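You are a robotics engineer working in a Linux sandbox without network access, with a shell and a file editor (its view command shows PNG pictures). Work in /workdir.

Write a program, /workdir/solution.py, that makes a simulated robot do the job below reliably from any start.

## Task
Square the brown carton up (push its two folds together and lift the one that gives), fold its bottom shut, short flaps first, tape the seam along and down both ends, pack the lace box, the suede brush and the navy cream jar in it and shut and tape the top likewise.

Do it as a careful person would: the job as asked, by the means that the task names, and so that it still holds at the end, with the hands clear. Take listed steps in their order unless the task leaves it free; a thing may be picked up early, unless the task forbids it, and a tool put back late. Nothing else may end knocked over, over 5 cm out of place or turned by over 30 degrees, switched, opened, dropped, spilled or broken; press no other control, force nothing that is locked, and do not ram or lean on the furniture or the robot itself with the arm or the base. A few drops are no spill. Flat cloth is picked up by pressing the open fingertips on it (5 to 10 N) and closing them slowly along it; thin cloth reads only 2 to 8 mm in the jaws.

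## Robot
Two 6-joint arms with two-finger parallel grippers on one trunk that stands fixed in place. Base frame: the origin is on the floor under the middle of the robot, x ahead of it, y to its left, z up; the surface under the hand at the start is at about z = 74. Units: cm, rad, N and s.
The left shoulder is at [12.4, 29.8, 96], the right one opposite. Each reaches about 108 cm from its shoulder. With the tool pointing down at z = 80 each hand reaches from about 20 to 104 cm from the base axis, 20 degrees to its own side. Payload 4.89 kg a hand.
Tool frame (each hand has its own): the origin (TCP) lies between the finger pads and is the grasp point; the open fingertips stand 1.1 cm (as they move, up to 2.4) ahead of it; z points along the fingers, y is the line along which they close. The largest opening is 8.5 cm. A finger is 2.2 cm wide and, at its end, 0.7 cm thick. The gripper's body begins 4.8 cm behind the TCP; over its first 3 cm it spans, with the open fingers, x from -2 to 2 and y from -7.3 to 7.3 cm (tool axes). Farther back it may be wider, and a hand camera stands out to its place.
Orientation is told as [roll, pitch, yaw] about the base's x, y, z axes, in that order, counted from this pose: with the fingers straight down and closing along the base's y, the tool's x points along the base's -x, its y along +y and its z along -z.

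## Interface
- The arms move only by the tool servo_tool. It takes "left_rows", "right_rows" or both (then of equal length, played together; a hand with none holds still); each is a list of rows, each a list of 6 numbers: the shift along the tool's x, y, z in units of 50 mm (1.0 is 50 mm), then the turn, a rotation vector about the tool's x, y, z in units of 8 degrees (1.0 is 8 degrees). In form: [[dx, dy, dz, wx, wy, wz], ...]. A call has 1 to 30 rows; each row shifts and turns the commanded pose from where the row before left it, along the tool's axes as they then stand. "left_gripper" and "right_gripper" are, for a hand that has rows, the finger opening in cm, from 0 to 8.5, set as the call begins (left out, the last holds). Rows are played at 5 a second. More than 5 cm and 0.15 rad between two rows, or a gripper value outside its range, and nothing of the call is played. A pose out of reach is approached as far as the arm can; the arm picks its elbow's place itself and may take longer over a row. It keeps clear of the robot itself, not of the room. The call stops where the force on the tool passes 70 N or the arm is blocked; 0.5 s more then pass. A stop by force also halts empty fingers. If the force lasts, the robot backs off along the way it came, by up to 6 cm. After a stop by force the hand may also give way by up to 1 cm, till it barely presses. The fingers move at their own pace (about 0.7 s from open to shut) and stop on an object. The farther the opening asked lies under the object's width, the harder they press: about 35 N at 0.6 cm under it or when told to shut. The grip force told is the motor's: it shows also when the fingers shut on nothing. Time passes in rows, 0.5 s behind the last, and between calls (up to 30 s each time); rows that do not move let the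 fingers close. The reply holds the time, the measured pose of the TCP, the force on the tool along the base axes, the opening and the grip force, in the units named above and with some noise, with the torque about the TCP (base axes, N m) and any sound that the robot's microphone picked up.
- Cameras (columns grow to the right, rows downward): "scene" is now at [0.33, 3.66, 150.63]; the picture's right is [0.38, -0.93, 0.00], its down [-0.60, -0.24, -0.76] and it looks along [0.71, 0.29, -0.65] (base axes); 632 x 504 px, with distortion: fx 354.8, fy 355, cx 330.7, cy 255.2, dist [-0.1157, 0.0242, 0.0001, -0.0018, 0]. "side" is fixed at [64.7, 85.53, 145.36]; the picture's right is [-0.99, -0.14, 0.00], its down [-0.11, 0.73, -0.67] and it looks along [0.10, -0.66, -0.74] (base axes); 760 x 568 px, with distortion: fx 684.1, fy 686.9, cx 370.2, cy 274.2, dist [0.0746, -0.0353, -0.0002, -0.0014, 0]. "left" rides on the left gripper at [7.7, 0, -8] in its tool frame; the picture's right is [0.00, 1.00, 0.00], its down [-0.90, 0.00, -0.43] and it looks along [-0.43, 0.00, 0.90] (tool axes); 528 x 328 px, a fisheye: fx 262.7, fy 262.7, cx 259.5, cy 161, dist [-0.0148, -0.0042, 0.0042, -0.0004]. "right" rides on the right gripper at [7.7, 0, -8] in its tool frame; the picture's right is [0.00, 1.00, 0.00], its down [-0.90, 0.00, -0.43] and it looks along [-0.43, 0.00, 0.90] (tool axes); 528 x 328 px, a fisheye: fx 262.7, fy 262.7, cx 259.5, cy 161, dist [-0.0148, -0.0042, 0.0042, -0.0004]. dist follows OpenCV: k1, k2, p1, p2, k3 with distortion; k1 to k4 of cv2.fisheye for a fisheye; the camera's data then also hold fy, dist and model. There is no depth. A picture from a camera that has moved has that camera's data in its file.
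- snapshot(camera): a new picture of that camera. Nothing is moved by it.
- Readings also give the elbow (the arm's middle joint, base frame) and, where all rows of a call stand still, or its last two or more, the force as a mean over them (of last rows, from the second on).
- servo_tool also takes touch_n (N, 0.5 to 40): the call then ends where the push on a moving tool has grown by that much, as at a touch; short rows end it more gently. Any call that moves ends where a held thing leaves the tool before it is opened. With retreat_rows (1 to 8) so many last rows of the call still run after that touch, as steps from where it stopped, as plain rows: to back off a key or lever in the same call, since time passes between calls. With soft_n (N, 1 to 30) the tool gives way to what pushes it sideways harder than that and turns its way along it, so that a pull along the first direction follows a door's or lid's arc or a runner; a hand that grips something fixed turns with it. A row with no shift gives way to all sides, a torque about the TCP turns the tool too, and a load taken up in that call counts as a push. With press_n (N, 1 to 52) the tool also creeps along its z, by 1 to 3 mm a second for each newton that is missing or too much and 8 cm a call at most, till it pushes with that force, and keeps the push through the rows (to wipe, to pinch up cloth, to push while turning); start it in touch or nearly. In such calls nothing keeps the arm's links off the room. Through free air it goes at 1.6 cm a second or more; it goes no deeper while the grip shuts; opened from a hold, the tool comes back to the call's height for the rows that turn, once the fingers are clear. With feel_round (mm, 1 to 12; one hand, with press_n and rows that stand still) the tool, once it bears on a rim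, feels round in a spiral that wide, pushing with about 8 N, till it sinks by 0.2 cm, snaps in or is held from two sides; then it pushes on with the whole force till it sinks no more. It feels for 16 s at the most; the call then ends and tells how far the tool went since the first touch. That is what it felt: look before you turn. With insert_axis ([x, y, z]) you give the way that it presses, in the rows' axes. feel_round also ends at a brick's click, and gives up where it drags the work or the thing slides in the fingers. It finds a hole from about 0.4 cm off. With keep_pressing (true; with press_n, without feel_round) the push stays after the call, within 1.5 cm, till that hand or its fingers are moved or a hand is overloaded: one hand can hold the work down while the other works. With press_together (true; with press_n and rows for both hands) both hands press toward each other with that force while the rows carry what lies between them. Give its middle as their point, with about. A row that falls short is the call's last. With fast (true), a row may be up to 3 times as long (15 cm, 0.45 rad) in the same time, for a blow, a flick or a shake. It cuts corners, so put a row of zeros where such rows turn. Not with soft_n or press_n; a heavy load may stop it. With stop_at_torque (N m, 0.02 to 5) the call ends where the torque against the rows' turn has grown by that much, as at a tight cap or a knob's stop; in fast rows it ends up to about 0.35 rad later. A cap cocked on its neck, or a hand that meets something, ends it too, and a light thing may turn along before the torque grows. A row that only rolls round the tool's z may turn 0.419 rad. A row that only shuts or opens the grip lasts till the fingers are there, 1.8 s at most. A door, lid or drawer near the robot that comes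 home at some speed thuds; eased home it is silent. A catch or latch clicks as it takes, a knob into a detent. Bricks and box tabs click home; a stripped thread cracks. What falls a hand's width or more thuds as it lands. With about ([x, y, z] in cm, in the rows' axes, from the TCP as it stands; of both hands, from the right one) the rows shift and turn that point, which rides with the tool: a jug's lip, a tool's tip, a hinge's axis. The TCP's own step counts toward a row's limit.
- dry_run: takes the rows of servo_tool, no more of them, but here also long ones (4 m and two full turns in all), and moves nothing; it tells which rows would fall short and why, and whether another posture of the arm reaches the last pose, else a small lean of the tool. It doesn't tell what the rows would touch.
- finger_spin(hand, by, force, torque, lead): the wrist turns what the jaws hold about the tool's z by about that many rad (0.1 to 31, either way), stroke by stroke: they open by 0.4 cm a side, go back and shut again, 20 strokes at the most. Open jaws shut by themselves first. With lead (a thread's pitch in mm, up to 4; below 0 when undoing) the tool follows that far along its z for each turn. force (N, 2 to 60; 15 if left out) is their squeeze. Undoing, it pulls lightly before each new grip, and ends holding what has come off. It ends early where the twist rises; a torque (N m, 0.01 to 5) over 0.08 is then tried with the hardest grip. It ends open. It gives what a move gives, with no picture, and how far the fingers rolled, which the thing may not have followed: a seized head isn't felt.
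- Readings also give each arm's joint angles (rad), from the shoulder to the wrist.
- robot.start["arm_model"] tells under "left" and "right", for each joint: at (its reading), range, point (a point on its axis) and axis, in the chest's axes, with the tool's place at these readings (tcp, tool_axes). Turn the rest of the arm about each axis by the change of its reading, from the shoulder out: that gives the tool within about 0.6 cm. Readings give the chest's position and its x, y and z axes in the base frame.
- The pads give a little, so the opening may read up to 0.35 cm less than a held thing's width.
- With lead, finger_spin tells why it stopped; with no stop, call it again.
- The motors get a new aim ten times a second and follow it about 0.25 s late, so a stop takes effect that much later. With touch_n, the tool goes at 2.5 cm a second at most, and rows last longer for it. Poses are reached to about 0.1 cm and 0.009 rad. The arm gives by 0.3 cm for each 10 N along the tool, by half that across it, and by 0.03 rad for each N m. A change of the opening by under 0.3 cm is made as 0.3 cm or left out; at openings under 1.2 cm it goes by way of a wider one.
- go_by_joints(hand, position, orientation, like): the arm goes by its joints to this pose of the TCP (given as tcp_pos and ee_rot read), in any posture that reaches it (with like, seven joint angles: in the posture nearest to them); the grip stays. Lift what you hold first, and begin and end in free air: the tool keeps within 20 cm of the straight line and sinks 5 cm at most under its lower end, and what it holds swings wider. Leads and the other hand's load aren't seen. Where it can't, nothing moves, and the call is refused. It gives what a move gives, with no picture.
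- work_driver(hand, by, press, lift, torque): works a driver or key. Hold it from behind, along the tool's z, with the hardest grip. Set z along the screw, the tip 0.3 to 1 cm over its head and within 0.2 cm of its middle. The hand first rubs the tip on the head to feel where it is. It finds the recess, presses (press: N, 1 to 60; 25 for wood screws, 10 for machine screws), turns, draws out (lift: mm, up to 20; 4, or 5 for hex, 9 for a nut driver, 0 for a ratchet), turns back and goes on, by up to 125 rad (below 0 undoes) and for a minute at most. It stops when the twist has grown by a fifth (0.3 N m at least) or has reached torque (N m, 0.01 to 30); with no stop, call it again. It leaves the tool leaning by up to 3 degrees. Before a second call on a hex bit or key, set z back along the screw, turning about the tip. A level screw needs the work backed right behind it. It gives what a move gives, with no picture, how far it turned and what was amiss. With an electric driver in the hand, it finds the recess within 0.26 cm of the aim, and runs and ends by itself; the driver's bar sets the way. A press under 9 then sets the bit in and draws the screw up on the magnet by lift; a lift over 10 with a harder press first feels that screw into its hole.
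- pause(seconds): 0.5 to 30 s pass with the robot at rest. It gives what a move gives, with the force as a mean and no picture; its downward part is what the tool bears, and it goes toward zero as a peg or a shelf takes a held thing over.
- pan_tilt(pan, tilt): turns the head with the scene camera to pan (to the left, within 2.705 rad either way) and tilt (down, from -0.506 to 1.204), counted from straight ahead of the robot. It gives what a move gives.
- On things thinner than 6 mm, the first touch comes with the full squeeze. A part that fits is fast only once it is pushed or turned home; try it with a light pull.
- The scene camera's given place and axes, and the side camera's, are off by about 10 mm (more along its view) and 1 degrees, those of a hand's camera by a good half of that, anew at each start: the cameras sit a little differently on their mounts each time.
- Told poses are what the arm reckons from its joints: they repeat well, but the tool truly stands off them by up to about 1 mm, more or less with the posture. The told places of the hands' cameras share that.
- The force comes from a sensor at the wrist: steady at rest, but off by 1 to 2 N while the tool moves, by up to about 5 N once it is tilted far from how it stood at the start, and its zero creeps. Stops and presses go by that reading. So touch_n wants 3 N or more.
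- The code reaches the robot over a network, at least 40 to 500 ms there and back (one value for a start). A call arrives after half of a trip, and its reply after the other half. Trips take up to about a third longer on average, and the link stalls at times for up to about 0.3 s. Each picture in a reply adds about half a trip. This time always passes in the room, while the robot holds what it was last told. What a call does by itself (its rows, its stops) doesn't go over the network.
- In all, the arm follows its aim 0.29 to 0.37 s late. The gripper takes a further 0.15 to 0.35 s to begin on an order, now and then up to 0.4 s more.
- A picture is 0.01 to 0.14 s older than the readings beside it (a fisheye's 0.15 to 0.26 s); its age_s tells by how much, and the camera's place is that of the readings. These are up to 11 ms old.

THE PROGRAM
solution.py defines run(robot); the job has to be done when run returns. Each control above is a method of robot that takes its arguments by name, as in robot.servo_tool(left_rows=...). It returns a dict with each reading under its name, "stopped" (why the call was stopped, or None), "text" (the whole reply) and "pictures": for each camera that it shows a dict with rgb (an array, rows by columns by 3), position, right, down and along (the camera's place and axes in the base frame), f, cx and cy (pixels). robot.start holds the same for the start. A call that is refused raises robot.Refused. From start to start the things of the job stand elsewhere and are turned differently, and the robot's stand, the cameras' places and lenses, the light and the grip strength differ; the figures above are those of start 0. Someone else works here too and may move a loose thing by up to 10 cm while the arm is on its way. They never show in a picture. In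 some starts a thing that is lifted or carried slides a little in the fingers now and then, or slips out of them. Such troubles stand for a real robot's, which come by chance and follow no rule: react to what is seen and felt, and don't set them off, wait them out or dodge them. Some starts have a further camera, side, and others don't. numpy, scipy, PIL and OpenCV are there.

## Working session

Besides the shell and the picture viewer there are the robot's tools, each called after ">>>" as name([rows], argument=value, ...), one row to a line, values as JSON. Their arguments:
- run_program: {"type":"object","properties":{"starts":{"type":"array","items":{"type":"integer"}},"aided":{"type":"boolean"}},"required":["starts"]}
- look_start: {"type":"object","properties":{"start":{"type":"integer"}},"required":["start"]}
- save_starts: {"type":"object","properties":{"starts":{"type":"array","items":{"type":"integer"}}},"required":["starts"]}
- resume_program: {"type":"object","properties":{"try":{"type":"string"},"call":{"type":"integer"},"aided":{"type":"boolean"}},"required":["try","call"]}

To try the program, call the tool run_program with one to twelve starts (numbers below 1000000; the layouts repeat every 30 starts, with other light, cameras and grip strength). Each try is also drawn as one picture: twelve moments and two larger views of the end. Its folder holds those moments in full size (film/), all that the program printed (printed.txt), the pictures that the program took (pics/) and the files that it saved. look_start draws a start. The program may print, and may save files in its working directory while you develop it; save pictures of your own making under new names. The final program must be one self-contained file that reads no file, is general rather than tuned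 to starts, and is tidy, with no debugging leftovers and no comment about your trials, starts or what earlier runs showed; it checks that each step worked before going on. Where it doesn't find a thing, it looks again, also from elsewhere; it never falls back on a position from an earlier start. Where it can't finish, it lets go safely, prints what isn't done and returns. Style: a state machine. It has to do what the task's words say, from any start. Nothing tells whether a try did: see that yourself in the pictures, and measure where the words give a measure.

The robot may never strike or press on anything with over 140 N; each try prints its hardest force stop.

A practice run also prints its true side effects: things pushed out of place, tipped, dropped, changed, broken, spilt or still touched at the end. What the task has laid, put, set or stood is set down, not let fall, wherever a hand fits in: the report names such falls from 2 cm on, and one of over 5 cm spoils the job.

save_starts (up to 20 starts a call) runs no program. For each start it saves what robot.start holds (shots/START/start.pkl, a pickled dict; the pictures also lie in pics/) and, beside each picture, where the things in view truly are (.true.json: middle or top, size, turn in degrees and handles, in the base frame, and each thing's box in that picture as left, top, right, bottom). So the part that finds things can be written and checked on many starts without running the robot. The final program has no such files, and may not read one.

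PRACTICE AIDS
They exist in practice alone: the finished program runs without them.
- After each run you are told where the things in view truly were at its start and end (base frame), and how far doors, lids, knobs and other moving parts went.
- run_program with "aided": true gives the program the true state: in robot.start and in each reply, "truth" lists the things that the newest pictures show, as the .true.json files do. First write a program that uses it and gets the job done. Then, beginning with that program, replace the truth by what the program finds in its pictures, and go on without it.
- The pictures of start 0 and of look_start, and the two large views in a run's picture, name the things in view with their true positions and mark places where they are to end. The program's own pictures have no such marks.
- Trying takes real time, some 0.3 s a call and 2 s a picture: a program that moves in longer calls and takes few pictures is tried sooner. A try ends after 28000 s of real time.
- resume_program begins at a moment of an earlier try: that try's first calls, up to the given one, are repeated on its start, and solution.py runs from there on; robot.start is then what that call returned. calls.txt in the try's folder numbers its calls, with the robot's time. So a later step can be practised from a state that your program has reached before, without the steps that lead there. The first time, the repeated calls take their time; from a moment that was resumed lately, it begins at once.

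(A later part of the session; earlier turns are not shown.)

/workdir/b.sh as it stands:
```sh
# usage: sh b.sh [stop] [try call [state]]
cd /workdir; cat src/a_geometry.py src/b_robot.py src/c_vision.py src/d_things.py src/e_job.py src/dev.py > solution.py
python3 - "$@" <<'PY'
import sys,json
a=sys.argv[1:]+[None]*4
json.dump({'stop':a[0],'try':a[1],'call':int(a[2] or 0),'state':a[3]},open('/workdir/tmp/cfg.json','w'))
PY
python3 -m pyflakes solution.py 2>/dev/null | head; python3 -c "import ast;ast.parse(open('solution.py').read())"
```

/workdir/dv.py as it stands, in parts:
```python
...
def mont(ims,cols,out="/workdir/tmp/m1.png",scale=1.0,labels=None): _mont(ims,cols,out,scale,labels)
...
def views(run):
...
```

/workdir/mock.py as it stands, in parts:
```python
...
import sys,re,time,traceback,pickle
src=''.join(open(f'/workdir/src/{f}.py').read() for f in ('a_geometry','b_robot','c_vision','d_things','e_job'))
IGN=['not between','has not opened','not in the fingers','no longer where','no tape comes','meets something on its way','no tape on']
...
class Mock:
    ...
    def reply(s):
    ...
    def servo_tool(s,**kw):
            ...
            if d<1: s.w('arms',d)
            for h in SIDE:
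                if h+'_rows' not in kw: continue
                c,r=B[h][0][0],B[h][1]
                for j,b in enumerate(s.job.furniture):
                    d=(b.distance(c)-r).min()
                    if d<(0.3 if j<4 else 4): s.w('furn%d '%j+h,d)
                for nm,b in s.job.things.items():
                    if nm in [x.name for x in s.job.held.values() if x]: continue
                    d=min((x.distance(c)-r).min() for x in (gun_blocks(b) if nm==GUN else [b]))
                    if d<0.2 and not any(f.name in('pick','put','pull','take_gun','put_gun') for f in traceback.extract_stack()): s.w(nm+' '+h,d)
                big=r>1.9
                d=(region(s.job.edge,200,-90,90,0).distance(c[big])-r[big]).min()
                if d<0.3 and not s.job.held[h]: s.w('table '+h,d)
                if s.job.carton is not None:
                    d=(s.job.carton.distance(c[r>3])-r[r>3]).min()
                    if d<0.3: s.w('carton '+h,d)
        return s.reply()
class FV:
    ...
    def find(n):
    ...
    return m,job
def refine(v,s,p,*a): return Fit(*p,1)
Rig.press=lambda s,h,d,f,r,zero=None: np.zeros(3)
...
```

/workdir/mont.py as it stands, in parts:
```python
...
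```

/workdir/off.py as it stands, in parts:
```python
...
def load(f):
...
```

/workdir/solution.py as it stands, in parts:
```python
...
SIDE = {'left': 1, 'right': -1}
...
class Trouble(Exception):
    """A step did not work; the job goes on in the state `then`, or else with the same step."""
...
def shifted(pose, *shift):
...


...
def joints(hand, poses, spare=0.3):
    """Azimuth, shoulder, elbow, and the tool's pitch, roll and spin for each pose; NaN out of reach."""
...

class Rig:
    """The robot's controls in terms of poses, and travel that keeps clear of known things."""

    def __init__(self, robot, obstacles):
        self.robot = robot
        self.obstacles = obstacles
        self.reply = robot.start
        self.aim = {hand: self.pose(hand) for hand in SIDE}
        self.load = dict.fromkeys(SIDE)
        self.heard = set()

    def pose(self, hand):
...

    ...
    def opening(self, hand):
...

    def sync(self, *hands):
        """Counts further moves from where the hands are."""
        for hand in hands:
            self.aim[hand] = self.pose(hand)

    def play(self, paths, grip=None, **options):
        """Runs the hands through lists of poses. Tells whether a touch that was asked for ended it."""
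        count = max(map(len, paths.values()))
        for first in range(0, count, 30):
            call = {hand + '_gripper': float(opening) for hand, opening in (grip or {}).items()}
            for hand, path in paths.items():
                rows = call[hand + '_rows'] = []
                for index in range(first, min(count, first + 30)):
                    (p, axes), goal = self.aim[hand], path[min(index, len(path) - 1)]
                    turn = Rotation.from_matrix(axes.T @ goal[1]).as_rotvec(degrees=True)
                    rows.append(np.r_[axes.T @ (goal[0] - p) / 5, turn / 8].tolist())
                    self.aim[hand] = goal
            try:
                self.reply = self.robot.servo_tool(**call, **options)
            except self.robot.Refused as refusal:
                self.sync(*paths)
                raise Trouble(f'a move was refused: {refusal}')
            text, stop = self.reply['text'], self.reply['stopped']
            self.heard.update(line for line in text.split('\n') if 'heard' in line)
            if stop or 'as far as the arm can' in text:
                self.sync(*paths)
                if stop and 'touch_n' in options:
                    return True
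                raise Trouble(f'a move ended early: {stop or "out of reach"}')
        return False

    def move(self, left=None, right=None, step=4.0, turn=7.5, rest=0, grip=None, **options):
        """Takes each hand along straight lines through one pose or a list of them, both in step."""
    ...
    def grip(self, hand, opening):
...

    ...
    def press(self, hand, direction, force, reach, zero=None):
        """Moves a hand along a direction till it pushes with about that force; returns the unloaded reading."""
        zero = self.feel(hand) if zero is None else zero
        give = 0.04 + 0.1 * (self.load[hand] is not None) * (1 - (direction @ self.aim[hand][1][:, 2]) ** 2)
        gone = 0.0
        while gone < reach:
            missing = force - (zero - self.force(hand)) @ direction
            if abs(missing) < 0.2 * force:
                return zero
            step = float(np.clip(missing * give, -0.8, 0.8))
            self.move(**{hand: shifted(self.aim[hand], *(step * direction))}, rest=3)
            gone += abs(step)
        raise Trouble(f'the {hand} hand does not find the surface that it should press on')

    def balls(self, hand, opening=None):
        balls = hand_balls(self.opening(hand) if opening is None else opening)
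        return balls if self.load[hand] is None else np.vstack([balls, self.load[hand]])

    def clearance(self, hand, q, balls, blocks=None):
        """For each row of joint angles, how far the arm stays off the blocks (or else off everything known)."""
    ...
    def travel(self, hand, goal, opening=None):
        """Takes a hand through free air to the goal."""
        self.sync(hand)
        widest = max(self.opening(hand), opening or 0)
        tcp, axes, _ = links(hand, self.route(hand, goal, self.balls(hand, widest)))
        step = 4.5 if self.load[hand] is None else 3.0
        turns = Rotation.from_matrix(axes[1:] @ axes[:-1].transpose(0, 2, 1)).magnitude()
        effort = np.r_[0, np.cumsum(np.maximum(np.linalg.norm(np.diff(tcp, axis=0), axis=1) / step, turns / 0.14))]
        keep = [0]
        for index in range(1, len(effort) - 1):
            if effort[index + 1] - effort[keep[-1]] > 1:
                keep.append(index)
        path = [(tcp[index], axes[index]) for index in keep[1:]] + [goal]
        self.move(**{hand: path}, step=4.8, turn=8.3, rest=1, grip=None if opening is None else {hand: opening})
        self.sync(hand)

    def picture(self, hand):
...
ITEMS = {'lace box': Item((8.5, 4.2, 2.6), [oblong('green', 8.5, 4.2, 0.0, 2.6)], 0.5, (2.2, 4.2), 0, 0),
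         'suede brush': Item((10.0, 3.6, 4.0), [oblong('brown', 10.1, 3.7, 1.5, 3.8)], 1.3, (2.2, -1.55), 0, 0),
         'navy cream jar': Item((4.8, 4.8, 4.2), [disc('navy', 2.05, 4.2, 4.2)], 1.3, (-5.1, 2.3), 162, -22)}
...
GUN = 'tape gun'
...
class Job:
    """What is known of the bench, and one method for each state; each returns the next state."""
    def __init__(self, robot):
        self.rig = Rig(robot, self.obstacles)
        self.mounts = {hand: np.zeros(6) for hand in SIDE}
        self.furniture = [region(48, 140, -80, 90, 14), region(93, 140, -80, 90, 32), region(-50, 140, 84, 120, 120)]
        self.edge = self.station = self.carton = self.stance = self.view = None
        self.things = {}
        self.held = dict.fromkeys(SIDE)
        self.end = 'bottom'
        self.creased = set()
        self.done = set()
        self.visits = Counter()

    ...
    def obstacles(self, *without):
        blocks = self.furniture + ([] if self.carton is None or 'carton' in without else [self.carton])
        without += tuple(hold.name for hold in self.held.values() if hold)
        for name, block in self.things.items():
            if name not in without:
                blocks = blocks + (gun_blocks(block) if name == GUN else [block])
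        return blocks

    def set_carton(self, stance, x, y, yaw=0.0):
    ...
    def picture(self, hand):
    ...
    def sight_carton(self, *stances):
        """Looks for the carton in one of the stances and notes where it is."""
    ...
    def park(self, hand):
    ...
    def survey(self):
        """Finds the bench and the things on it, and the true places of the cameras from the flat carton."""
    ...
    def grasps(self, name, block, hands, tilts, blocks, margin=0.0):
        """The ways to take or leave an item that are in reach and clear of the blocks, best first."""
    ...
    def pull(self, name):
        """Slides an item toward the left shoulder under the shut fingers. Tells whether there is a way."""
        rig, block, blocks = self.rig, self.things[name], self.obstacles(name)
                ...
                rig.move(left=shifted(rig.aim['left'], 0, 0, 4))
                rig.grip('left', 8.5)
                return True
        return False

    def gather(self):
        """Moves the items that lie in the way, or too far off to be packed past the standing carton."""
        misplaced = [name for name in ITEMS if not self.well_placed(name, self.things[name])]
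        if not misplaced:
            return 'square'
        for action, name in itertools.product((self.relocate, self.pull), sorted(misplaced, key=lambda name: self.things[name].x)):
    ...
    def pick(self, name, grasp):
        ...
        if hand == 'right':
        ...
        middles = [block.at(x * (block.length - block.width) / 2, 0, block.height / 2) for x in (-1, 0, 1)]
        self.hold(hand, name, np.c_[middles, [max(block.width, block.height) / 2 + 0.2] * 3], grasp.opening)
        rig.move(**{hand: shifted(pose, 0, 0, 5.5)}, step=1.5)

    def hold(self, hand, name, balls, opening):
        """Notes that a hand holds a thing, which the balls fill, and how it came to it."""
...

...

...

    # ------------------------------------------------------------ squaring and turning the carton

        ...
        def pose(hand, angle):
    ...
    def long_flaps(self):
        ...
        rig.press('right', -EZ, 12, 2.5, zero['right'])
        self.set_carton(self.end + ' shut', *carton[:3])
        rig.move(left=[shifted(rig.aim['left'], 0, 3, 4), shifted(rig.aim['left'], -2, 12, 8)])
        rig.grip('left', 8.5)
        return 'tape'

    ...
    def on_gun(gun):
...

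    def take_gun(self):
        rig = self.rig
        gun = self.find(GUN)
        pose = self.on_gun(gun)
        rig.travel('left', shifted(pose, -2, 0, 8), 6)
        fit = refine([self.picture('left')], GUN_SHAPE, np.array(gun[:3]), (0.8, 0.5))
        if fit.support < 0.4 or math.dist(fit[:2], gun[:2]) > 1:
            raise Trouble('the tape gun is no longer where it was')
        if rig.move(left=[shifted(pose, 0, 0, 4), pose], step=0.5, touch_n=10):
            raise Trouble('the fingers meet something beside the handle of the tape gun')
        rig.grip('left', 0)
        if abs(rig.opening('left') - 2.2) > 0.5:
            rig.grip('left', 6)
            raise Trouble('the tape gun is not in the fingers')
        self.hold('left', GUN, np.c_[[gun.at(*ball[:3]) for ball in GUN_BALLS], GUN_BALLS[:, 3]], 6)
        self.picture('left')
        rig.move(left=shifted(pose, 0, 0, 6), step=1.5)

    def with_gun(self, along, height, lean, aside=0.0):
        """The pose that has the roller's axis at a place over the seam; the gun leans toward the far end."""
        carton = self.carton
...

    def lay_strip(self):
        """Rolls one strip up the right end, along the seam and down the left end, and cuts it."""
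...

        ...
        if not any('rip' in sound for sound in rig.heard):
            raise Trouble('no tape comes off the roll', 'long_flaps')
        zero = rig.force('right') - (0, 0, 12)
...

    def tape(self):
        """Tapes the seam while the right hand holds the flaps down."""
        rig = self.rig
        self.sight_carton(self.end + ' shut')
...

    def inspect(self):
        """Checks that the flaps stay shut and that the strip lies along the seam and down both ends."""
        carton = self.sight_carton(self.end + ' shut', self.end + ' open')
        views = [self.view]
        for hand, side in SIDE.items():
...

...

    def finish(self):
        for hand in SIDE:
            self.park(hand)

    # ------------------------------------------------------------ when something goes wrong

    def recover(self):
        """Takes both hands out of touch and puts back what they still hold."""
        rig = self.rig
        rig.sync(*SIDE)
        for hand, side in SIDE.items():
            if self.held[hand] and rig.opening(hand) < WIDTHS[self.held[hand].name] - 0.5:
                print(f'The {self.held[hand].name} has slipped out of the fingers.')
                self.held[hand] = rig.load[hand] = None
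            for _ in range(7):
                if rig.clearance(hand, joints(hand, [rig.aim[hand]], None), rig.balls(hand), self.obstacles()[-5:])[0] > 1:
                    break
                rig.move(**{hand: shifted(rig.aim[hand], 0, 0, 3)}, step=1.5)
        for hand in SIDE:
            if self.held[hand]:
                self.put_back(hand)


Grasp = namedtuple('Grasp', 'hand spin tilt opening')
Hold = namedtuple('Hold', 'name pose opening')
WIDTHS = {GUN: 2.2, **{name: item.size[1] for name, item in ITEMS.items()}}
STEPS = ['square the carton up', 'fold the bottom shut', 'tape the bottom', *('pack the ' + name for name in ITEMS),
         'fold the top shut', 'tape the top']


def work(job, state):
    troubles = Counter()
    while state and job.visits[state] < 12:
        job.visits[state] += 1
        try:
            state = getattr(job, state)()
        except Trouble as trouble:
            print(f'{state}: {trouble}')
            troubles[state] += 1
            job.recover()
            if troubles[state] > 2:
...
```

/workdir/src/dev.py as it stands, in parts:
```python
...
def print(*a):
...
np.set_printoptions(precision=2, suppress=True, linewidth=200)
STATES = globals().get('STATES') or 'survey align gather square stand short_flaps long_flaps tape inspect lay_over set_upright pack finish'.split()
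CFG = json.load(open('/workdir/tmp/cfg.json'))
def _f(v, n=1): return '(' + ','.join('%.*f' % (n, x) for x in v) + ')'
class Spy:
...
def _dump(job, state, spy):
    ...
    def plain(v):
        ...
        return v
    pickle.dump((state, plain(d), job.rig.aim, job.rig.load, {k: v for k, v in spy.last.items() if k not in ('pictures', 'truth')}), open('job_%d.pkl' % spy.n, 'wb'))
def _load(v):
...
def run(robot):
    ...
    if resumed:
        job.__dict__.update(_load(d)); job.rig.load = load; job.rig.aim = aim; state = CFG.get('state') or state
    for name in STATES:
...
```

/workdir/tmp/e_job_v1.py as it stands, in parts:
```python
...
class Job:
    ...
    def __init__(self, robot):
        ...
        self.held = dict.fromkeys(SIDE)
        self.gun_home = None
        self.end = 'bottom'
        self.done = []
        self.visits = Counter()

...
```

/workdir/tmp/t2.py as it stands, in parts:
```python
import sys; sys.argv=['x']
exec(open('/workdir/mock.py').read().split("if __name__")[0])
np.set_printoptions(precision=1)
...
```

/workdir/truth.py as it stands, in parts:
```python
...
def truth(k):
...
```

View /workdir/runs/032_start2/film.png

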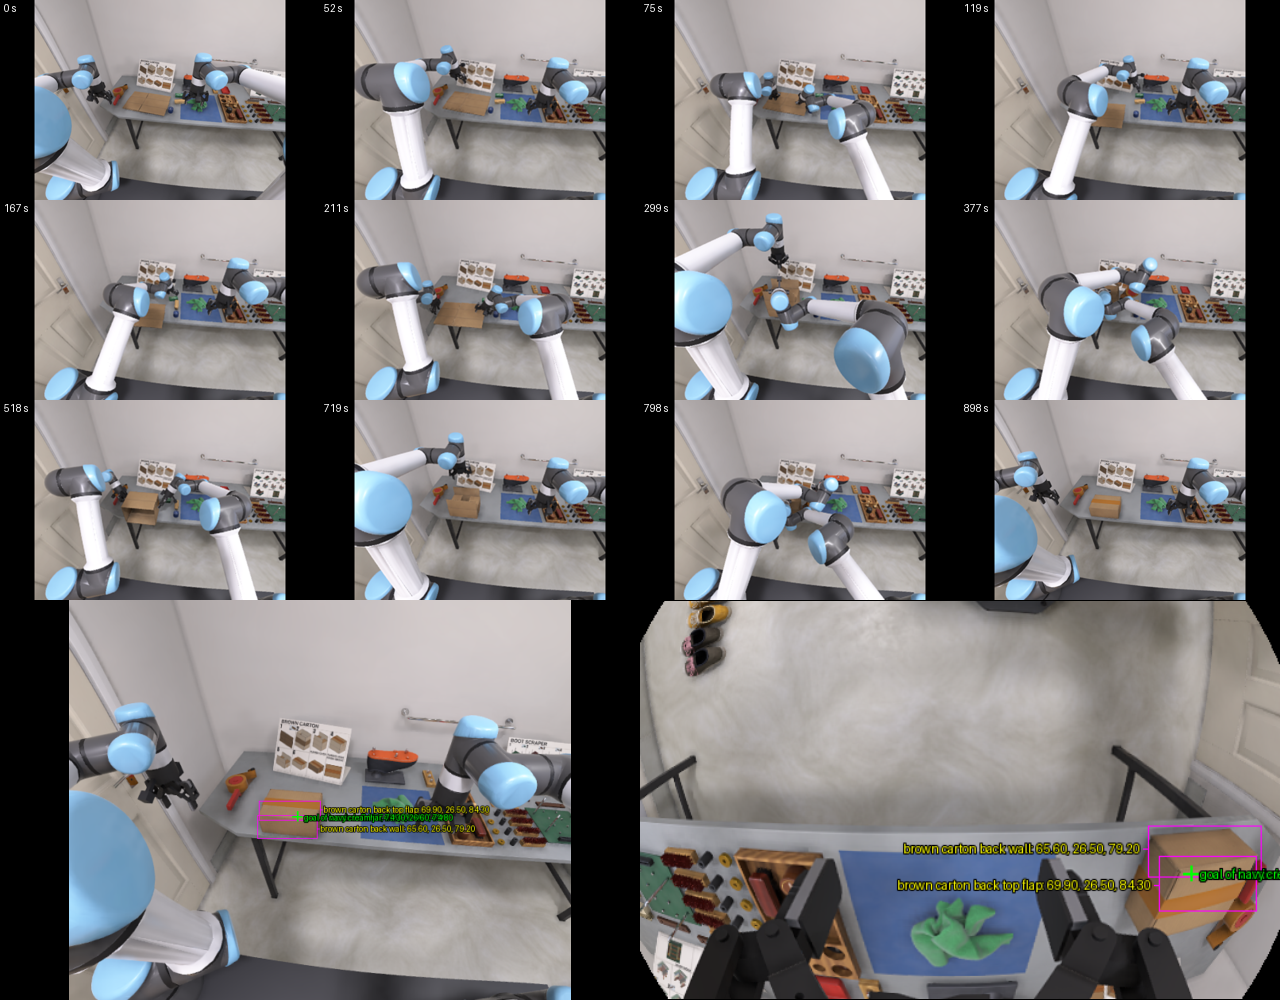

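```bash
cd /workdir; cat > tmp/v1.py <<'E'
exec(open('/workdir/dv.py').read())
V=views('032_start2'); print([(n,v.state,v.who.split('>')[0]) for n,v in V.items()])
ks=sorted(V); sel=[k for k in ks if k>=286][:15]
mont([np.ascontiguousarray(V[k].rgb[...,::-1]) for k in sel],3,labels=[str(k)+V[k].state for k in sel])
E
python3 tmp/v1.py
```

```text
[(242, 'pack', 'look:714'), (244, 'pack', 'look:714'), (246, 'pack', 'pick:940'), (257, 'pack', 'look:714'), (259, 'pack', 'look:714'), (261, 'pack', 'pick:940'), (272, 'pack', 'look:714'), (274, 'pack', 'look:714'), (276, 'pack', 'pick:940'), (288, 'pack', 'look:714'), (290, 'short_flaps', 'look:714'), (298, 'long_flaps', 'look:714'), (315, 'tape', 'look:714'), (317, 'tape', 'look:714'), (319, 'tape', 'take_gun:1150'), (322, 'tape', 'take_gun:1160'), (329, 'tape', 'lay_strip:1180'), (363, 'tape', 'tape:1221'), (371, 'inspect', 'look:714'), (373, 'inspect', 'look:714'), (377, 'inspect', 'look:714')]
```

View /workdir/tmp/m1.png

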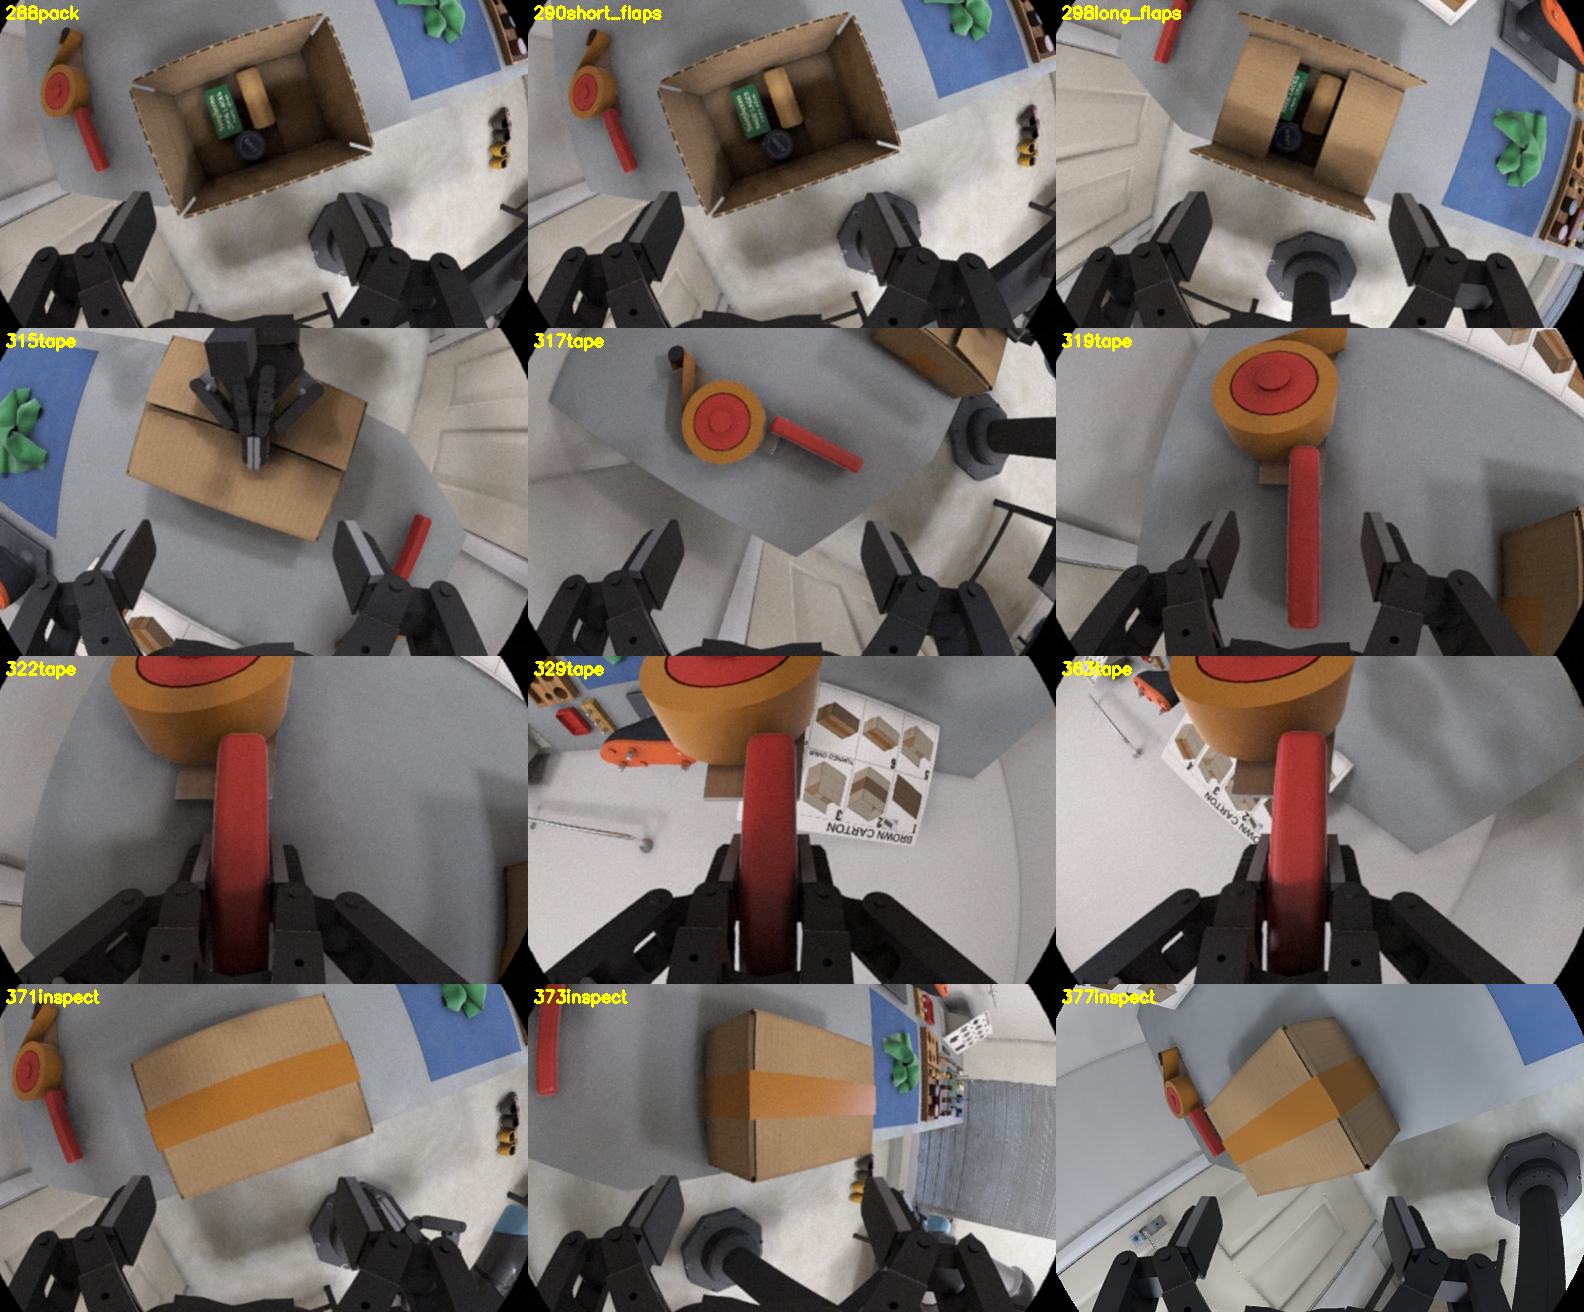

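```bash
cd /workdir && cp -r src old/src_032 && cat > ed.py <<'E'
A,B,C,D,J=('/workdir/src/'+n+'.py' for n in ('a_geometry','b_robot','c_vision','d_things','e_job'))
def sub(f,a,b):
    s=open(f).read(); assert s.count(a)==1,(f,a,s.count(a)); open(f,'w').write(s.replace(a,b))
def between(f,a,b,new):
    s=open(f).read(); assert s.count(a)==1,(f,a,s.count(a)); i=s.index(a); j=s.index(b,i) if b else len(s); open(f,'w').write(s[:i]+new+s[j:])
E
python3 - <<'E'
from ed import *
# ---- rig: holds and slips
sub(B,"""class Rig:
""","""# A thing in the fingers: the opening on it, balls that fill it (in the tool's axes) and where it belongs.
Hold = namedtuple('Hold', 'name width balls pose opening')


class Rig:
""")
sub(B,"self.load = dict.fromkeys(SIDE)","self.held = dict.fromkeys(SIDE)")
sub(B,"""            if stop or 'as far as the arm can' in text:
""","""            for hand in filter(self.lost, paths):
                raise Trouble(f'the {self.held[hand].name} has slipped out of the fingers')
            if stop or 'as far as the arm can' in text:
""")
sub(B,"""    def sync(self""","""    def lost(self, hand):
        hold = self.held[hand]
        return bool(hold) and (self.opening(hand) < hold.width - 0.5 or 'left the tool' in (self.reply['stopped'] or ''))

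    def sync(self""")
sub(B,"(self.load[hand] is not None)","bool(self.held[hand])")
sub(B,"return balls if self.load[hand] is None else np.vstack([balls, self.load[hand]])","return np.vstack([balls, self.held[hand].balls]) if self.held[hand] else balls")
sub(B,"step = 4.5 if self.load[hand] is None else 3.0","step = 3.0 if self.held[hand] else 4.5")
sub(J,"        self.held = dict.fromkeys(SIDE)\n","        self.gun_home = None\n        self.holding_flaps = False\n")
sub(J,"for hold in self.held.values() if hold","for hold in self.rig.held.values() if hold")
between(J,"    def hold(self, hand, name, balls, opening):","    # ------------------------------------------------------------ squaring","""    def hold(self, hand, name, balls, home, opening):
        \"\"\"Notes that a hand holds a thing, which the balls fill, and from which pose to let go of it again.\"\"\"
        p, axes = self.rig.aim[hand]
        self.rig.held[hand] = Hold(name, self.rig.opening(hand), np.c_[(balls[:, :3] - p) @ axes, balls[:, 3]], home, opening)

    def put(self, hand, pose, opening, above=5.5):
        \"\"\"Lowers a held thing till it stands, lets go and draws the hand back.\"\"\"
        rig = self.rig
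        rig.travel(hand, shifted(pose, 0, 0, above))
        rig.move(**{hand: shifted(pose, 0, 0, -1.2)}, step=0.5, touch_n=5)
        if rig.pose(hand)[0][2] > pose[0][2] + 1.6:
            raise Trouble(f'the {rig.held[hand].name} meets something on its way down')
        rig.held[hand] = None
        rig.grip(hand, opening)
        rig.move(**{hand: shifted(pose, 0, 0, above)}, step=2)

    def put_back(self, hand):
        self.put(hand, self.rig.held[hand].pose, self.rig.held[hand].opening)

""")
sub(J,"* 3], grasp.opening)","* 3], pose, grasp.opening)")
sub(J,"""        rig.grip('left', 8.5)
        return 'tape'
""","""        rig.grip('left', 8.5)
        return 'take_gun'

    def release_flaps(self):
        rig = self.rig
        if self.holding_flaps:
            self.holding_flaps = False
            rig.move(right=[shifted(rig.aim['right'], 0, 0, 3), shifted(rig.aim['right'], -8, -8, 8)], step=2)
""")
sub(J,"""        self.set_carton(self.end + ' shut', *carton[:3])
""","""        self.set_carton(self.end + ' shut', *carton[:3])
        self.holding_flaps = True
""")
between(J,"    def take_gun(self):","        pose = self.on_gun(gun)","""    def grasp_gun(self, gun):
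        rig = self.rig
""")
sub(J,"""GUN_BALLS[:, 3]], 6)
        self.picture('left')
        rig.move(left=shifted(pose, 0, 0, 6), step=1.5)
""","""GUN_BALLS[:, 3]], self.on_gun(self.gun_home), 6)
        self.picture('left')
        rig.move(left=shifted(pose, 0, 0, 6), step=1.5)

    def take_gun(self):
        self.sight_carton(self.end + ' shut')
        self.grasp_gun(self.find(GUN))
        return 'tape'
""")
sub(J,"        self.hold('left', GUN,","        self.gun_home = self.gun_home or gun\n        self.hold('left', GUN,")
sub(J,"    def lay_strip(self):","    def tape(self):")
sub(J,"raise Trouble('no tape comes off the roll', 'long_flaps')","raise Trouble('no tape comes off the roll')")
between(J,"""
    def tape(self):
        \"\"\"Tapes the seam while""","    def inspect(self):","""        self.picture('left')
        return 'return_gun'

    def return_gun(self):
        \"\"\"Lays the gun back and sees that it lies as it did.\"\"\"
        if self.rig.held['left']:
            self.put_back('left')
        gun, home = self.find(GUN), self.gun_home
        if math.dist(gun[:2], home[:2]) > 2.5 or abs(gun.yaw - home.yaw) > 12:
            self.grasp_gun(gun)
            return 'return_gun'
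        self.gun_home = None
        return 'inspect'

""")
sub(J,"""        carton = self.sight_carton(self.end + ' shut', self.end + ' open')
""","""        self.release_flaps()
        carton = self.sight_carton(self.end + ' shut')
""")
between(J,"    def finish(self):",None,'''    def finish(self):
        """Lets go of everything and takes both hands away."""
        self.release_flaps()
        for hand in SIDE:
            if self.rig.held[hand]:
                self.put_back(hand)
            self.park(hand)

    # ------------------------------------------------------------ when something goes wrong

    def recover(self):
        """Lifts the hands clear, but for one that holds the flaps, and puts back what they still hold."""
        rig = self.rig
        for hand in filter(rig.lost, SIDE):
            name, rig.held[hand] = rig.held[hand].name, None
            x, y, _ = rig.pose(hand)[0] + (12 * (name == GUN), 0, 0)
            self.things[name] = self.things[name]._replace(x=x, y=y)
        for hand in ['left'] if self.holding_flaps else SIDE:
            rig.sync(hand)
            for _ in range(8):
                loose = self.obstacles()[len(self.furniture):]
                if not loose or rig.clearance(hand, joints(hand, [rig.aim[hand]], None), rig.balls(hand), loose)[0] > 1.5:
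                    break
                rig.move(**{hand: shifted(rig.aim[hand], 0, 0, 3)}, step=1.5)
        for hand in SIDE:
            if rig.held[hand]:
                self.put_back(hand)


Grasp = namedtuple('Grasp', 'hand spin tilt opening')
STEPS = ['square the carton up', 'fold the bottom shut', 'tape the bottom', *('pack the ' + name for name in ITEMS),
         'fold the top shut', 'tape the top']
AFTER_TROUBLE = {'tape': 'return_gun'}
MOST_TROUBLES, MOST_VISITS = 6, 16


def work(job, state):
    """Runs the states, with a recovery after each trouble, till the job is done or has to be given up."""
    troubles, troubled = Counter(), False
    while state:
        job.visits[state] += 1
        try:
            if troubled:
                job.recover()
            troubled, state = False, getattr(job, state)()
        except Trouble as trouble:
            print(f'{state}: {trouble}')
            troubles[state] += 1
            troubled, state = True, trouble.then or AFTER_TROUBLE.get(state, state)
        if state and (troubles[state] >= MOST_TROUBLES or job.visits[state] >= MOST_VISITS):
            state = None if state == 'finish' else 'finish'
    missing = [step for step in STEPS if step not in job.done]
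    print('Not done: ' + ', '.join(missing) if missing else 'All done.')


def run(robot):
    work(Job(robot), 'survey')
''')
V='/workdir/src/dev.py'
sub(V,"long_flaps tape inspect","long_flaps take_gun tape return_gun inspect")
sub(V,"job.rig.aim, job.rig.load,","job.rig.aim, plain(job.rig.held),")
sub(V,"job.rig.load = load;","job.rig.held = _load(load);")
M='/workdir/mock.py'
s=open(M).read().replace('s.job.held','s.job.rig.held').replace("'take_gun','put_gun'","'grasp_gun'").replace("def refine(","Rig.lost=lambda s,h:False\ndef refine(")
open(M,'w').write(s)
E
python3 mock.py 1 2>&1 | cut -c1-220 | grep -v carton
cat > tmp/x2.py <<'E'

def rel(spy, job, hand, name, tag):
    job.picture(hand)
    t = spy.truth.get('red tape gun' if name == GUN else name); p, R = job.rig.pose(hand)
    print('   ', tag, name, 'z%.1f' % p[2], 'rel', _f((np.array(t['centre']) - p) @ R, 2), 'yaw', t['yaw'], 'tilt', t.get('tilt'), 'o%.2f' % job.rig.opening(hand))
def run(robot):
    spy = Spy(robot); job = Job(spy); rig = job.rig
    job.survey()
    for k in range(9):
        try:
            name = [GUN, 'navy cream jar', 'suede brush'][k % 3]
            print(spy.n, 't%.0f' % spy.last['clock'], name)
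            b = job.find(name)
            if name == GUN:
                hand = 'left'; job.grasp_gun(b); rel(spy, job, hand, name, 'lifted')
                job.set_carton('bottom shut', *job.station)
                rig.travel('left', job.with_gun(12, 8, 55, 7)); rel(spy, job, hand, name, 'high')
                rig.move(left=job.with_gun(-12, 7, 5, 7), step=3); rig.move(left=job.with_gun(12, 8, 55, 7), step=3); rel(spy, job, hand, name, 'high2')
                job.carton = None
            else:
                g = job.grasps(name, b, ['left'], range(-45, 30, 5), job.obstacles(name, 'carton'))[0]; hand = 'left'
                job.pick(name, g); rel(spy, job, hand, name, 'lifted')
                p0 = rig.aim[hand]
                rig.move(left=[shifted(p0, -3, 3, 14), shifted(p0, -3, 25, 14)], step=3); rel(spy, job, hand, name, 'high')
                rig.move(left=[shifted(p0, -3, 3, 14), p0], step=3); rel(spy, job, hand, name, 'high2')
            job.put_back(hand)
        except Trouble as e:
            print('   TROUBLE', e, spy.n, _f(rig.pose('left')[0]))
            try: job.recover()
            except Trouble as e: print('   TROUBLE2', e)
E
sh b.sh; cat tmp/x2.py >> solution.py
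```

```text
1 E 63.7 st [74.2 27.7] ali ali rel(jar)[70.7 -2.   0. ][1s] rel(box)-[0s] pul(box)[91.6  6.3 54. ][0s] rel(box)[88.7 10.  90. ][0s] squ sta sho lon tak tap ret ins lay set pac pac pac pac sho lon tak tap ret ins fin cal
```

>>> run_program(starts=[1,4,5,6], aided=true)

```text
start 1: the program ran to its end; ended at 415 s after 167 calls; force stops 0; side effects: none; picture: runs/033_start1/film.png
truly, at the start (base frame, cm): brown carton middle [82.3, 36.0, 74.2], turned -90.0 degrees; lace box middle [98.7, -0.7, 75.4], turned 54.0 degrees; brown carton inside top [77.9, 36.0, 82.8], turned -90.0 degrees; suede brush middle [83.8, 0.2, 76.0], turned -24.0 degrees; navy cream jar middle [72.3, 1.3, 76.1], turned -90.0 degrees; brown carton right bottom flap middle [73.3, 15.5, 74.5], turned to -0.0 degrees (shut 90.0, open 0.0); brown carton back bottom flap middle [72.9, 19.0, 75.2], turned to 0.0 degrees (shut 90.0, open 0.0); brown carton left bottom flap middle [73.3, 39.5, 74.9], turned to 0.0 degrees (shut 90.0, open 0.0); polishing cloth middle [86.1, -20.9, 76.1], its own corners [[80.2, -13.9, 74.2], [78.0, -23.5, 74.2], [93.2, -21.1, 74.2], [91.5, -9.6, 74.3]], 30% lying open; brown carton front bottom flap middle [72.9, 36.0, 74.2], turned to 0.0 degrees (shut 90.0, open 0.0)
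truly, at the end (base frame, cm): brown carton middle [82.3, 36.0, 74.2], turned -90.0 degrees; lace box middle [98.7, -0.7, 75.4], turned 54.0 degrees; brown carton inside top [77.9, 36.0, 82.8], turned -90.0 degrees; suede brush middle [83.8, 0.3, 76.0], turned -23.0 degrees; navy cream jar middle [72.4, 0.6, 76.1], turned -92.0 degrees; brown carton right wall middle [82.3, 15.4, 74.5], turned to 2.0 degrees (shut 90.0, open 0.0); brown carton right top flap middle [91.3, 15.5, 74.5], turned to -0.0 degrees (shut 90.0, open 0.0); brown carton right bottom flap middle [73.3, 15.5, 74.5], turned to -0.0 degrees (shut 90.0, open 0.0); brown carton back wall middle [82.3, 19.0, 75.2], turned to 178.0 degrees (shut 90.0, open 0.0); brown carton back top flap middle [91.7, 19.0, 75.2], turned to 0.0 degrees (shut 90.0, open 0.0); polishing cloth middle [86.1, -20.9, 76.1], its own corners [[80.2, -13.9, 74.2], [78.0, -23.5, 74.2], [93.2, -21.1, 74.2], [91.5, -9.6, 74.3]], 30% lying open; brown carton back bottom flap middle [72.9, 19.0, 75.2], turned to 0.0 degrees (shut 90.0, open 0.0); shiny stud middle [115.3, -8.7, 90.8], turned -90.0 degrees; shiny stud middle [110.4, -20.2, 90.8], turned -90.0 degrees; football boot middle [113.3, -19.0, 82.0], turned -90.0 degrees; brown carton front top flap middle [91.7, 36.0, 74.2], turned to 0.0 degrees (shut 90.0, open 0.0)
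truly, parts that move: brown carton right bottom flap turns from 90 (shut) to 0 (open) degrees: -0 at the start, -0 to -0 on the way, -0 at the end; brown carton back bottom flap turns from 90 (shut) to 0 (open) degrees: 0 at the start, 0 to 0 on the way, 0 at the end; brown carton left bottom flap turns from 90 (shut) to 0 (open) degrees: 0 at the start, 0 to 0 on the way, 0 at the end; brown carton front bottom flap turns from 90 (shut) to 0 (open) degrees: 0 at the start, 0 to 0 on the way, 0 at the end; brown carton back wall turns from 90 (shut) to 0 (open) degrees: 178 at the start, 178 to 178 on the way, 178 at the end; brown carton back top flap turns from 90 (shut) to 0 (open) degrees: 0 at the start, 0 to 0 on the way, 0 at the end; brown carton left wall turns from 90 (shut) to 0 (open) degrees: 2 at the start, 2 to 2 on the way, 2 at the end; brown carton front top flap turns from 90 (shut) to 0 (open) degrees: 0 at the start, 0 to 0 on the way, 0 at the end

start 4: the program ran to its end; ended at 412 s after 180 calls; force stops 0; side effects: none; picture: runs/033_start4/film.png
truly, at the start (base frame, cm): lace box middle [99.0, 9.0, 75.3], turned -53.0 degrees; brown carton inside top [71.5, 32.5, 82.8], turned -89.0 degrees; suede brush middle [82.1, 1.3, 76.0], turned -9.0 degrees; navy cream jar middle [69.9, -0.4, 76.1], turned 156.0 degrees; brown carton left bottom flap middle [66.9, 35.9, 74.9], turned to 0.0 degrees (shut 90.0, open 0.0); brown carton front bottom flap middle [66.6, 32.4, 74.2], turned to 0.0 degrees (shut 90.0, open 0.0); brown carton right bottom flap middle [67.4, 11.9, 74.5], turned to -0.0 degrees (shut 90.0, open 0.0); brown carton back bottom flap middle [66.9, 15.4, 75.2], turned to 0.0 degrees (shut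 90.0, open 0.0); brown carton right wall middle [76.4, 12.1, 74.5], turned to 2.0 degrees (shut 90.0, open 0.0); brown carton left wall middle [75.9, 36.1, 74.9], turned to 2.0 degrees (shut 90.0, open 0.0); brown carton back wall middle [76.3, 15.6, 75.2], turned to 178.0 degrees (shut 90.0, open 0.0)
truly, at the end (base frame, cm): lace box middle [99.0, 9.0, 75.3], turned -53.0 degrees; brown carton inside top [71.5, 32.5, 82.8], turned -89.0 degrees; suede brush middle [82.1, 1.4, 76.0], turned -9.0 degrees; navy cream jar middle [69.8, -0.3, 76.1], turned 158.0 degrees; brown carton right top flap middle [85.4, 12.3, 74.5], turned to -0.0 degrees (shut 90.0, open 0.0); brown carton right wall middle [76.4, 12.1, 74.5], turned to 2.0 degrees (shut 90.0, open 0.0); brown carton back top flap middle [85.7, 15.8, 75.2], turned to 0.0 degrees (shut 90.0, open 0.0); brown carton back wall middle [76.3, 15.6, 75.2], turned to 178.0 degrees (shut 90.0, open 0.0); brown carton right bottom flap middle [67.4, 11.9, 74.5], turned to -0.0 degrees (shut 90.0, open 0.0); brown carton back bottom flap middle [66.9, 15.4, 75.2], turned to 0.0 degrees (shut 90.0, open 0.0); polishing cloth middle [86.1, -20.9, 76.1], its own corners [[80.2, -13.9, 74.2], [78.0, -23.5, 74.2], [93.2, -21.1, 74.2], [91.5, -9.6, 74.3]], 30% lying open; brown carton front top flap middle [85.4, 32.8, 74.2], turned to 0.0 degrees (shut 90.0, open 0.0); shiny stud middle [115.3, -8.7, 90.8], turned -90.0 degrees; brown carton front bottom flap middle [66.6, 32.4, 74.2], turned to -0.0 degrees (shut 90.0, open 0.0); brown carton left top flap middle [84.9, 36.3, 74.9], turned to 0.0 degrees (shut 90.0, open 0.0); brown carton left wall middle [75.9, 36.1, 74.9], turned to 2.0 degrees (shut 90.0, open 0.0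)
truly, parts that move: brown carton left bottom flap turns from 90 (shut) to 0 (open) degrees: 0 at the start, 0 to 0 on the way, 0 at the end; brown carton front bottom flap turns from 90 (shut) to 0 (open) degrees: 0 at the start, 0 to 0 on the way, -0 at the end; brown carton right bottom flap turns from 90 (shut) to 0 (open) degrees: -0 at the start, -0 to -0 on the way, -0 at the end; brown carton back bottom flap turns from 90 (shut) to 0 (open) degrees: 0 at the start, 0 to 0 on the way, 0 at the end; brown carton right wall turns from 90 (shut) to 0 (open) degrees: 2 at the start, 2 to 2 on the way, 2 at the end; brown carton left wall turns from 90 (shut) to 0 (open) degrees: 2 at the start, 2 to 2 on the way, 2 at the end; brown carton back wall turns from 90 (shut) to 0 (open) degrees: 178 at the start, 178 to 178 on the way, 178 at the end; brown carton back top flap turns from 90 (shut) to 0 (open) degrees: 0 at the start, 0 to 0 on the way, 0 at the end

start 5: the program ran to its end; ended at 273 s after 128 calls; force stops 0; side effects: none; picture: runs/033_start5/film.png
truly, at the start (base frame, cm): brown carton middle [76.7, 35.5, 74.2], turned -62.0 degrees; lace box middle [100.8, 3.9, 75.3], turned 35.0 degrees; brown carton inside top [72.8, 33.4, 82.8], turned -62.0 degrees; suede brush middle [89.1, 6.2, 76.0], turned 18.0 degrees; navy cream jar middle [72.8, -0.7, 76.1], turned -126.0 degrees; brown carton left bottom flap middle [67.1, 34.4, 74.9], turned to 0.0 degrees (shut 90.0, open 0.0); brown carton front bottom flap middle [68.4, 31.1, 74.2], turned to 0.0 degrees (shut 90.0, open 0.0); brown carton left wall middle [75.1, 38.6, 74.9], turned to 2.0 degrees (shut 90.0, open 0.0); brown carton back bottom flap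 middle [76.3, 16.1, 75.2], turned to 0.0 degrees (shut 90.0, open 0.0); brown carton right bottom flap middle [78.3, 13.2, 74.5], turned to -0.0 degrees (shut 90.0, open 0.0); brown carton left top flap middle [83.1, 42.8, 74.9], turned to 0.0 degrees (shut 90.0, open 0.0); polishing cloth middle [86.1, -20.9, 76.1], its own corners [[80.2, -13.9, 74.2], [78.0, -23.5, 74.2], [93.2, -21.1, 74.2], [91.5, -9.6, 74.3]], 30% lying open; brown carton front top flap middle [85.1, 39.9, 74.2], turned to 0.0 degrees (shut 90.0, open 0.0)
truly, at the end (base frame, cm): lace box middle [100.8, 3.9, 75.3], turned 35.0 degrees; brown carton inside top [72.8, 33.4, 82.8], turned -62.0 degrees; suede brush middle [89.2, 6.3, 76.0], turned 18.0 degrees; navy cream jar middle [69.2, 2.5, 76.4], turned 164.0 degrees; brown carton right bottom flap middle [78.3, 13.2, 74.5], turned to -0.0 degrees (shut 90.0, open 0.0); brown carton back wall middle [84.6, 20.5, 75.2], turned to 178.0 degrees (shut 90.0, open 0.0); brown carton back bottom flap middle [76.3, 16.1, 75.2], turned to 0.0 degrees (shut 90.0, open 0.0); brown carton right top flap middle [94.2, 21.5, 74.5], turned to -0.0 degrees (shut 90.0, open 0.0); brown carton back top flap middle [93.0, 24.8, 75.2], turned to 0.0 degrees (shut 90.0, open 0.0); polishing cloth middle [86.1, -20.9, 76.1], its own corners [[80.2, -13.9, 74.2], [78.0, -23.5, 74.2], [93.2, -21.1, 74.2], [91.5, -9.6, 74.3]], 30% lying open; shiny stud middle [115.3, -8.7, 90.8], turned -90.0 degrees; brown carton front bottom flap middle [68.4, 31.1, 74.2], turned to 0.0 degrees (shut 90.0, open 0.0); football boot middle [113.3, -19.0, 82.0], turned -90.0 degrees; brown carton front top flap middle [85.0, 39.9, 74.2], turned to 0.0 degrees (shut 90.0, open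 0.0); brown carton left wall middle [75.1, 38.6, 74.9], turned to 2.0 degrees (shut 90.0, open 0.0); brown carton left bottom flap middle [67.1, 34.4, 74.9], turned to 0.0 degrees (shut 90.0, open 0.0)
truly, parts that move: brown carton left bottom flap turns from 90 (shut) to 0 (open) degrees: 0 at the start, 0 to 0 on the way, 0 at the end; brown carton front bottom flap turns from 90 (shut) to 0 (open) degrees: 0 at the start, 0 to 0 on the way, 0 at the end; brown carton left wall turns from 90 (shut) to 0 (open) degrees: 2 at the start, 2 to 2 on the way, 2 at the end; brown carton back bottom flap turns from 90 (shut) to 0 (open) degrees: 0 at the start, 0 to 0 on the way, 0 at the end; brown carton right bottom flap turns from 90 (shut) to 0 (open) degrees: -0 at the start, -0 to -0 on the way, -0 at the end; brown carton left top flap turns from 90 (shut) to 0 (open) degrees: 0 at the start, 0 to 0 on the way, 0 at the end; brown carton front top flap turns from 90 (shut) to 0 (open) degrees: 0 at the start, 0 to 0 on the way, 0 at the end; brown carton back wall turns from 90 (shut) to 0 (open) degrees: 178 at the start, 178 to 178 on the way, 178 at the end

start 6: the program ran to its end; ended at 404 s after 168 calls; force stops 0; side effects: none; picture: runs/033_start6/film.png
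truly, at the start (base frame, cm): brown carton middle [77.3, 36.0, 74.2], turned -90.0 degrees; lace box middle [93.6, 0.6, 75.4], turned 112.0 degrees; brown carton inside top [72.9, 36.0, 82.8], turned -90.0 degrees; suede brush middle [79.8, 2.4, 76.0], turned 34.0 degrees; navy cream jar middle [63.6, -1.4, 76.1], turned -18.0 degrees; brown carton left bottom flap middle [68.3, 39.5, 74.9], turned to 0.0 degrees (shut 90.0, open 0.0); brown carton front bottom flap middle [67.9, 36.0, 74.2], turned to 0.0 degrees (shut 90.0, open 0.0); brown carton left wall middle [77.3, 39.5, 74.9], turned to 2.0 degrees (shut 90.0, open 0.0); brown carton right bottom flap middle [68.3, 15.5, 74.5], turned to -0.0 degrees (shut 90.0, open 0.0); brown carton back bottom flap middle [67.9, 19.0, 75.2], turned to 0.0 degrees (shut 90.0, open 0.0); polishing cloth middle [81.1, -20.9, 76.1], its own corners [[75.2, -13.9, 74.2], [73.0, -23.5, 74.2], [88.2, -21.1, 74.2], [86.5, -9.6, 74.3]], 30% lying open
truly, at the end (base frame, cm): brown carton middle [77.3, 36.0, 74.2], turned -90.0 degrees; lace box middle [93.6, 0.6, 75.4], turned 112.0 degrees; brown carton inside top [72.9, 36.0, 82.8], turned -90.0 degrees; suede brush middle [79.7, 2.4, 76.0], turned 34.0 degrees; navy cream jar middle [63.2, -1.9, 76.2], turned -20.0 degrees; brown carton right wall middle [77.3, 15.4, 74.5], turned to 2.0 degrees (shut 90.0, open 0.0); brown carton back wall middle [77.3, 19.0, 75.2], turned to 178.0 degrees (shut 90.0, open 0.0); brown carton right bottom flap middle [68.3, 15.5, 74.5], turned to -0.0 degrees (shut 90.0, open 0.0); brown carton back top flap middle [86.7, 19.0, 75.2], turned to 0.0 degrees (shut 90.0, open 0.0); brown carton back bottom flap middle [67.9, 19.0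, 75.2], turned to 0.0 degrees (shut 90.0, open 0.0); polishing cloth middle [81.1, -20.9, 76.1], its own corners [[75.2, -13.9, 74.2], [73.0, -23.5, 74.2], [88.2, -21.1, 74.2], [86.5, -9.6, 74.3]], 30% lying open; shiny stud middle [110.3, -8.7, 90.8], turned -90.0 degrees; football boot middle [108.3, -19.0, 82.0], turned -90.0 degrees; shiny stud middle [105.4, -20.2, 90.8], turned -90.0 degrees; brown carton front top flap middle [86.7, 36.0, 74.2], turned to 0.0 degrees (shut 90.0, open 0.0); brown carton front bottom flap middle [67.9, 36.0, 74.2], turned to 0.0 degrees (shut 90.0, open 0.0)
truly, parts that move: brown carton left bottom flap turns from 90 (shut) to 0 (open) degrees: 0 at the start, 0 to 0 on the way, 0 at the end; brown carton front bottom flap turns from 90 (shut) to 0 (open) degrees: 0 at the start, 0 to 0 on the way, 0 at the end; brown carton left wall turns from 90 (shut) to 0 (open) degrees: 2 at the start, 2 to 2 on the way, 2 at the end; brown carton right bottom flap turns from 90 (shut) to 0 (open) degrees: -0 at the start, -0 to -0 on the way, -0 at the end; brown carton back bottom flap turns from 90 (shut) to 0 (open) degrees: 0 at the start, 0 to 0 on the way, 0 at the end; brown carton back wall turns from 90 (shut) to 0 (open) degrees: 178 at the start, 178 to 178 on the way, 178 at the end; brown carton back top flap turns from 90 (shut) to 0 (open) degrees: 0 at the start, 0 to 0 on the way, 0 at the end; brown carton front top flap turns from 90 (shut) to 0 (open) degrees: 0 at the start, 0 to 0 on the way, 0 at the end
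```

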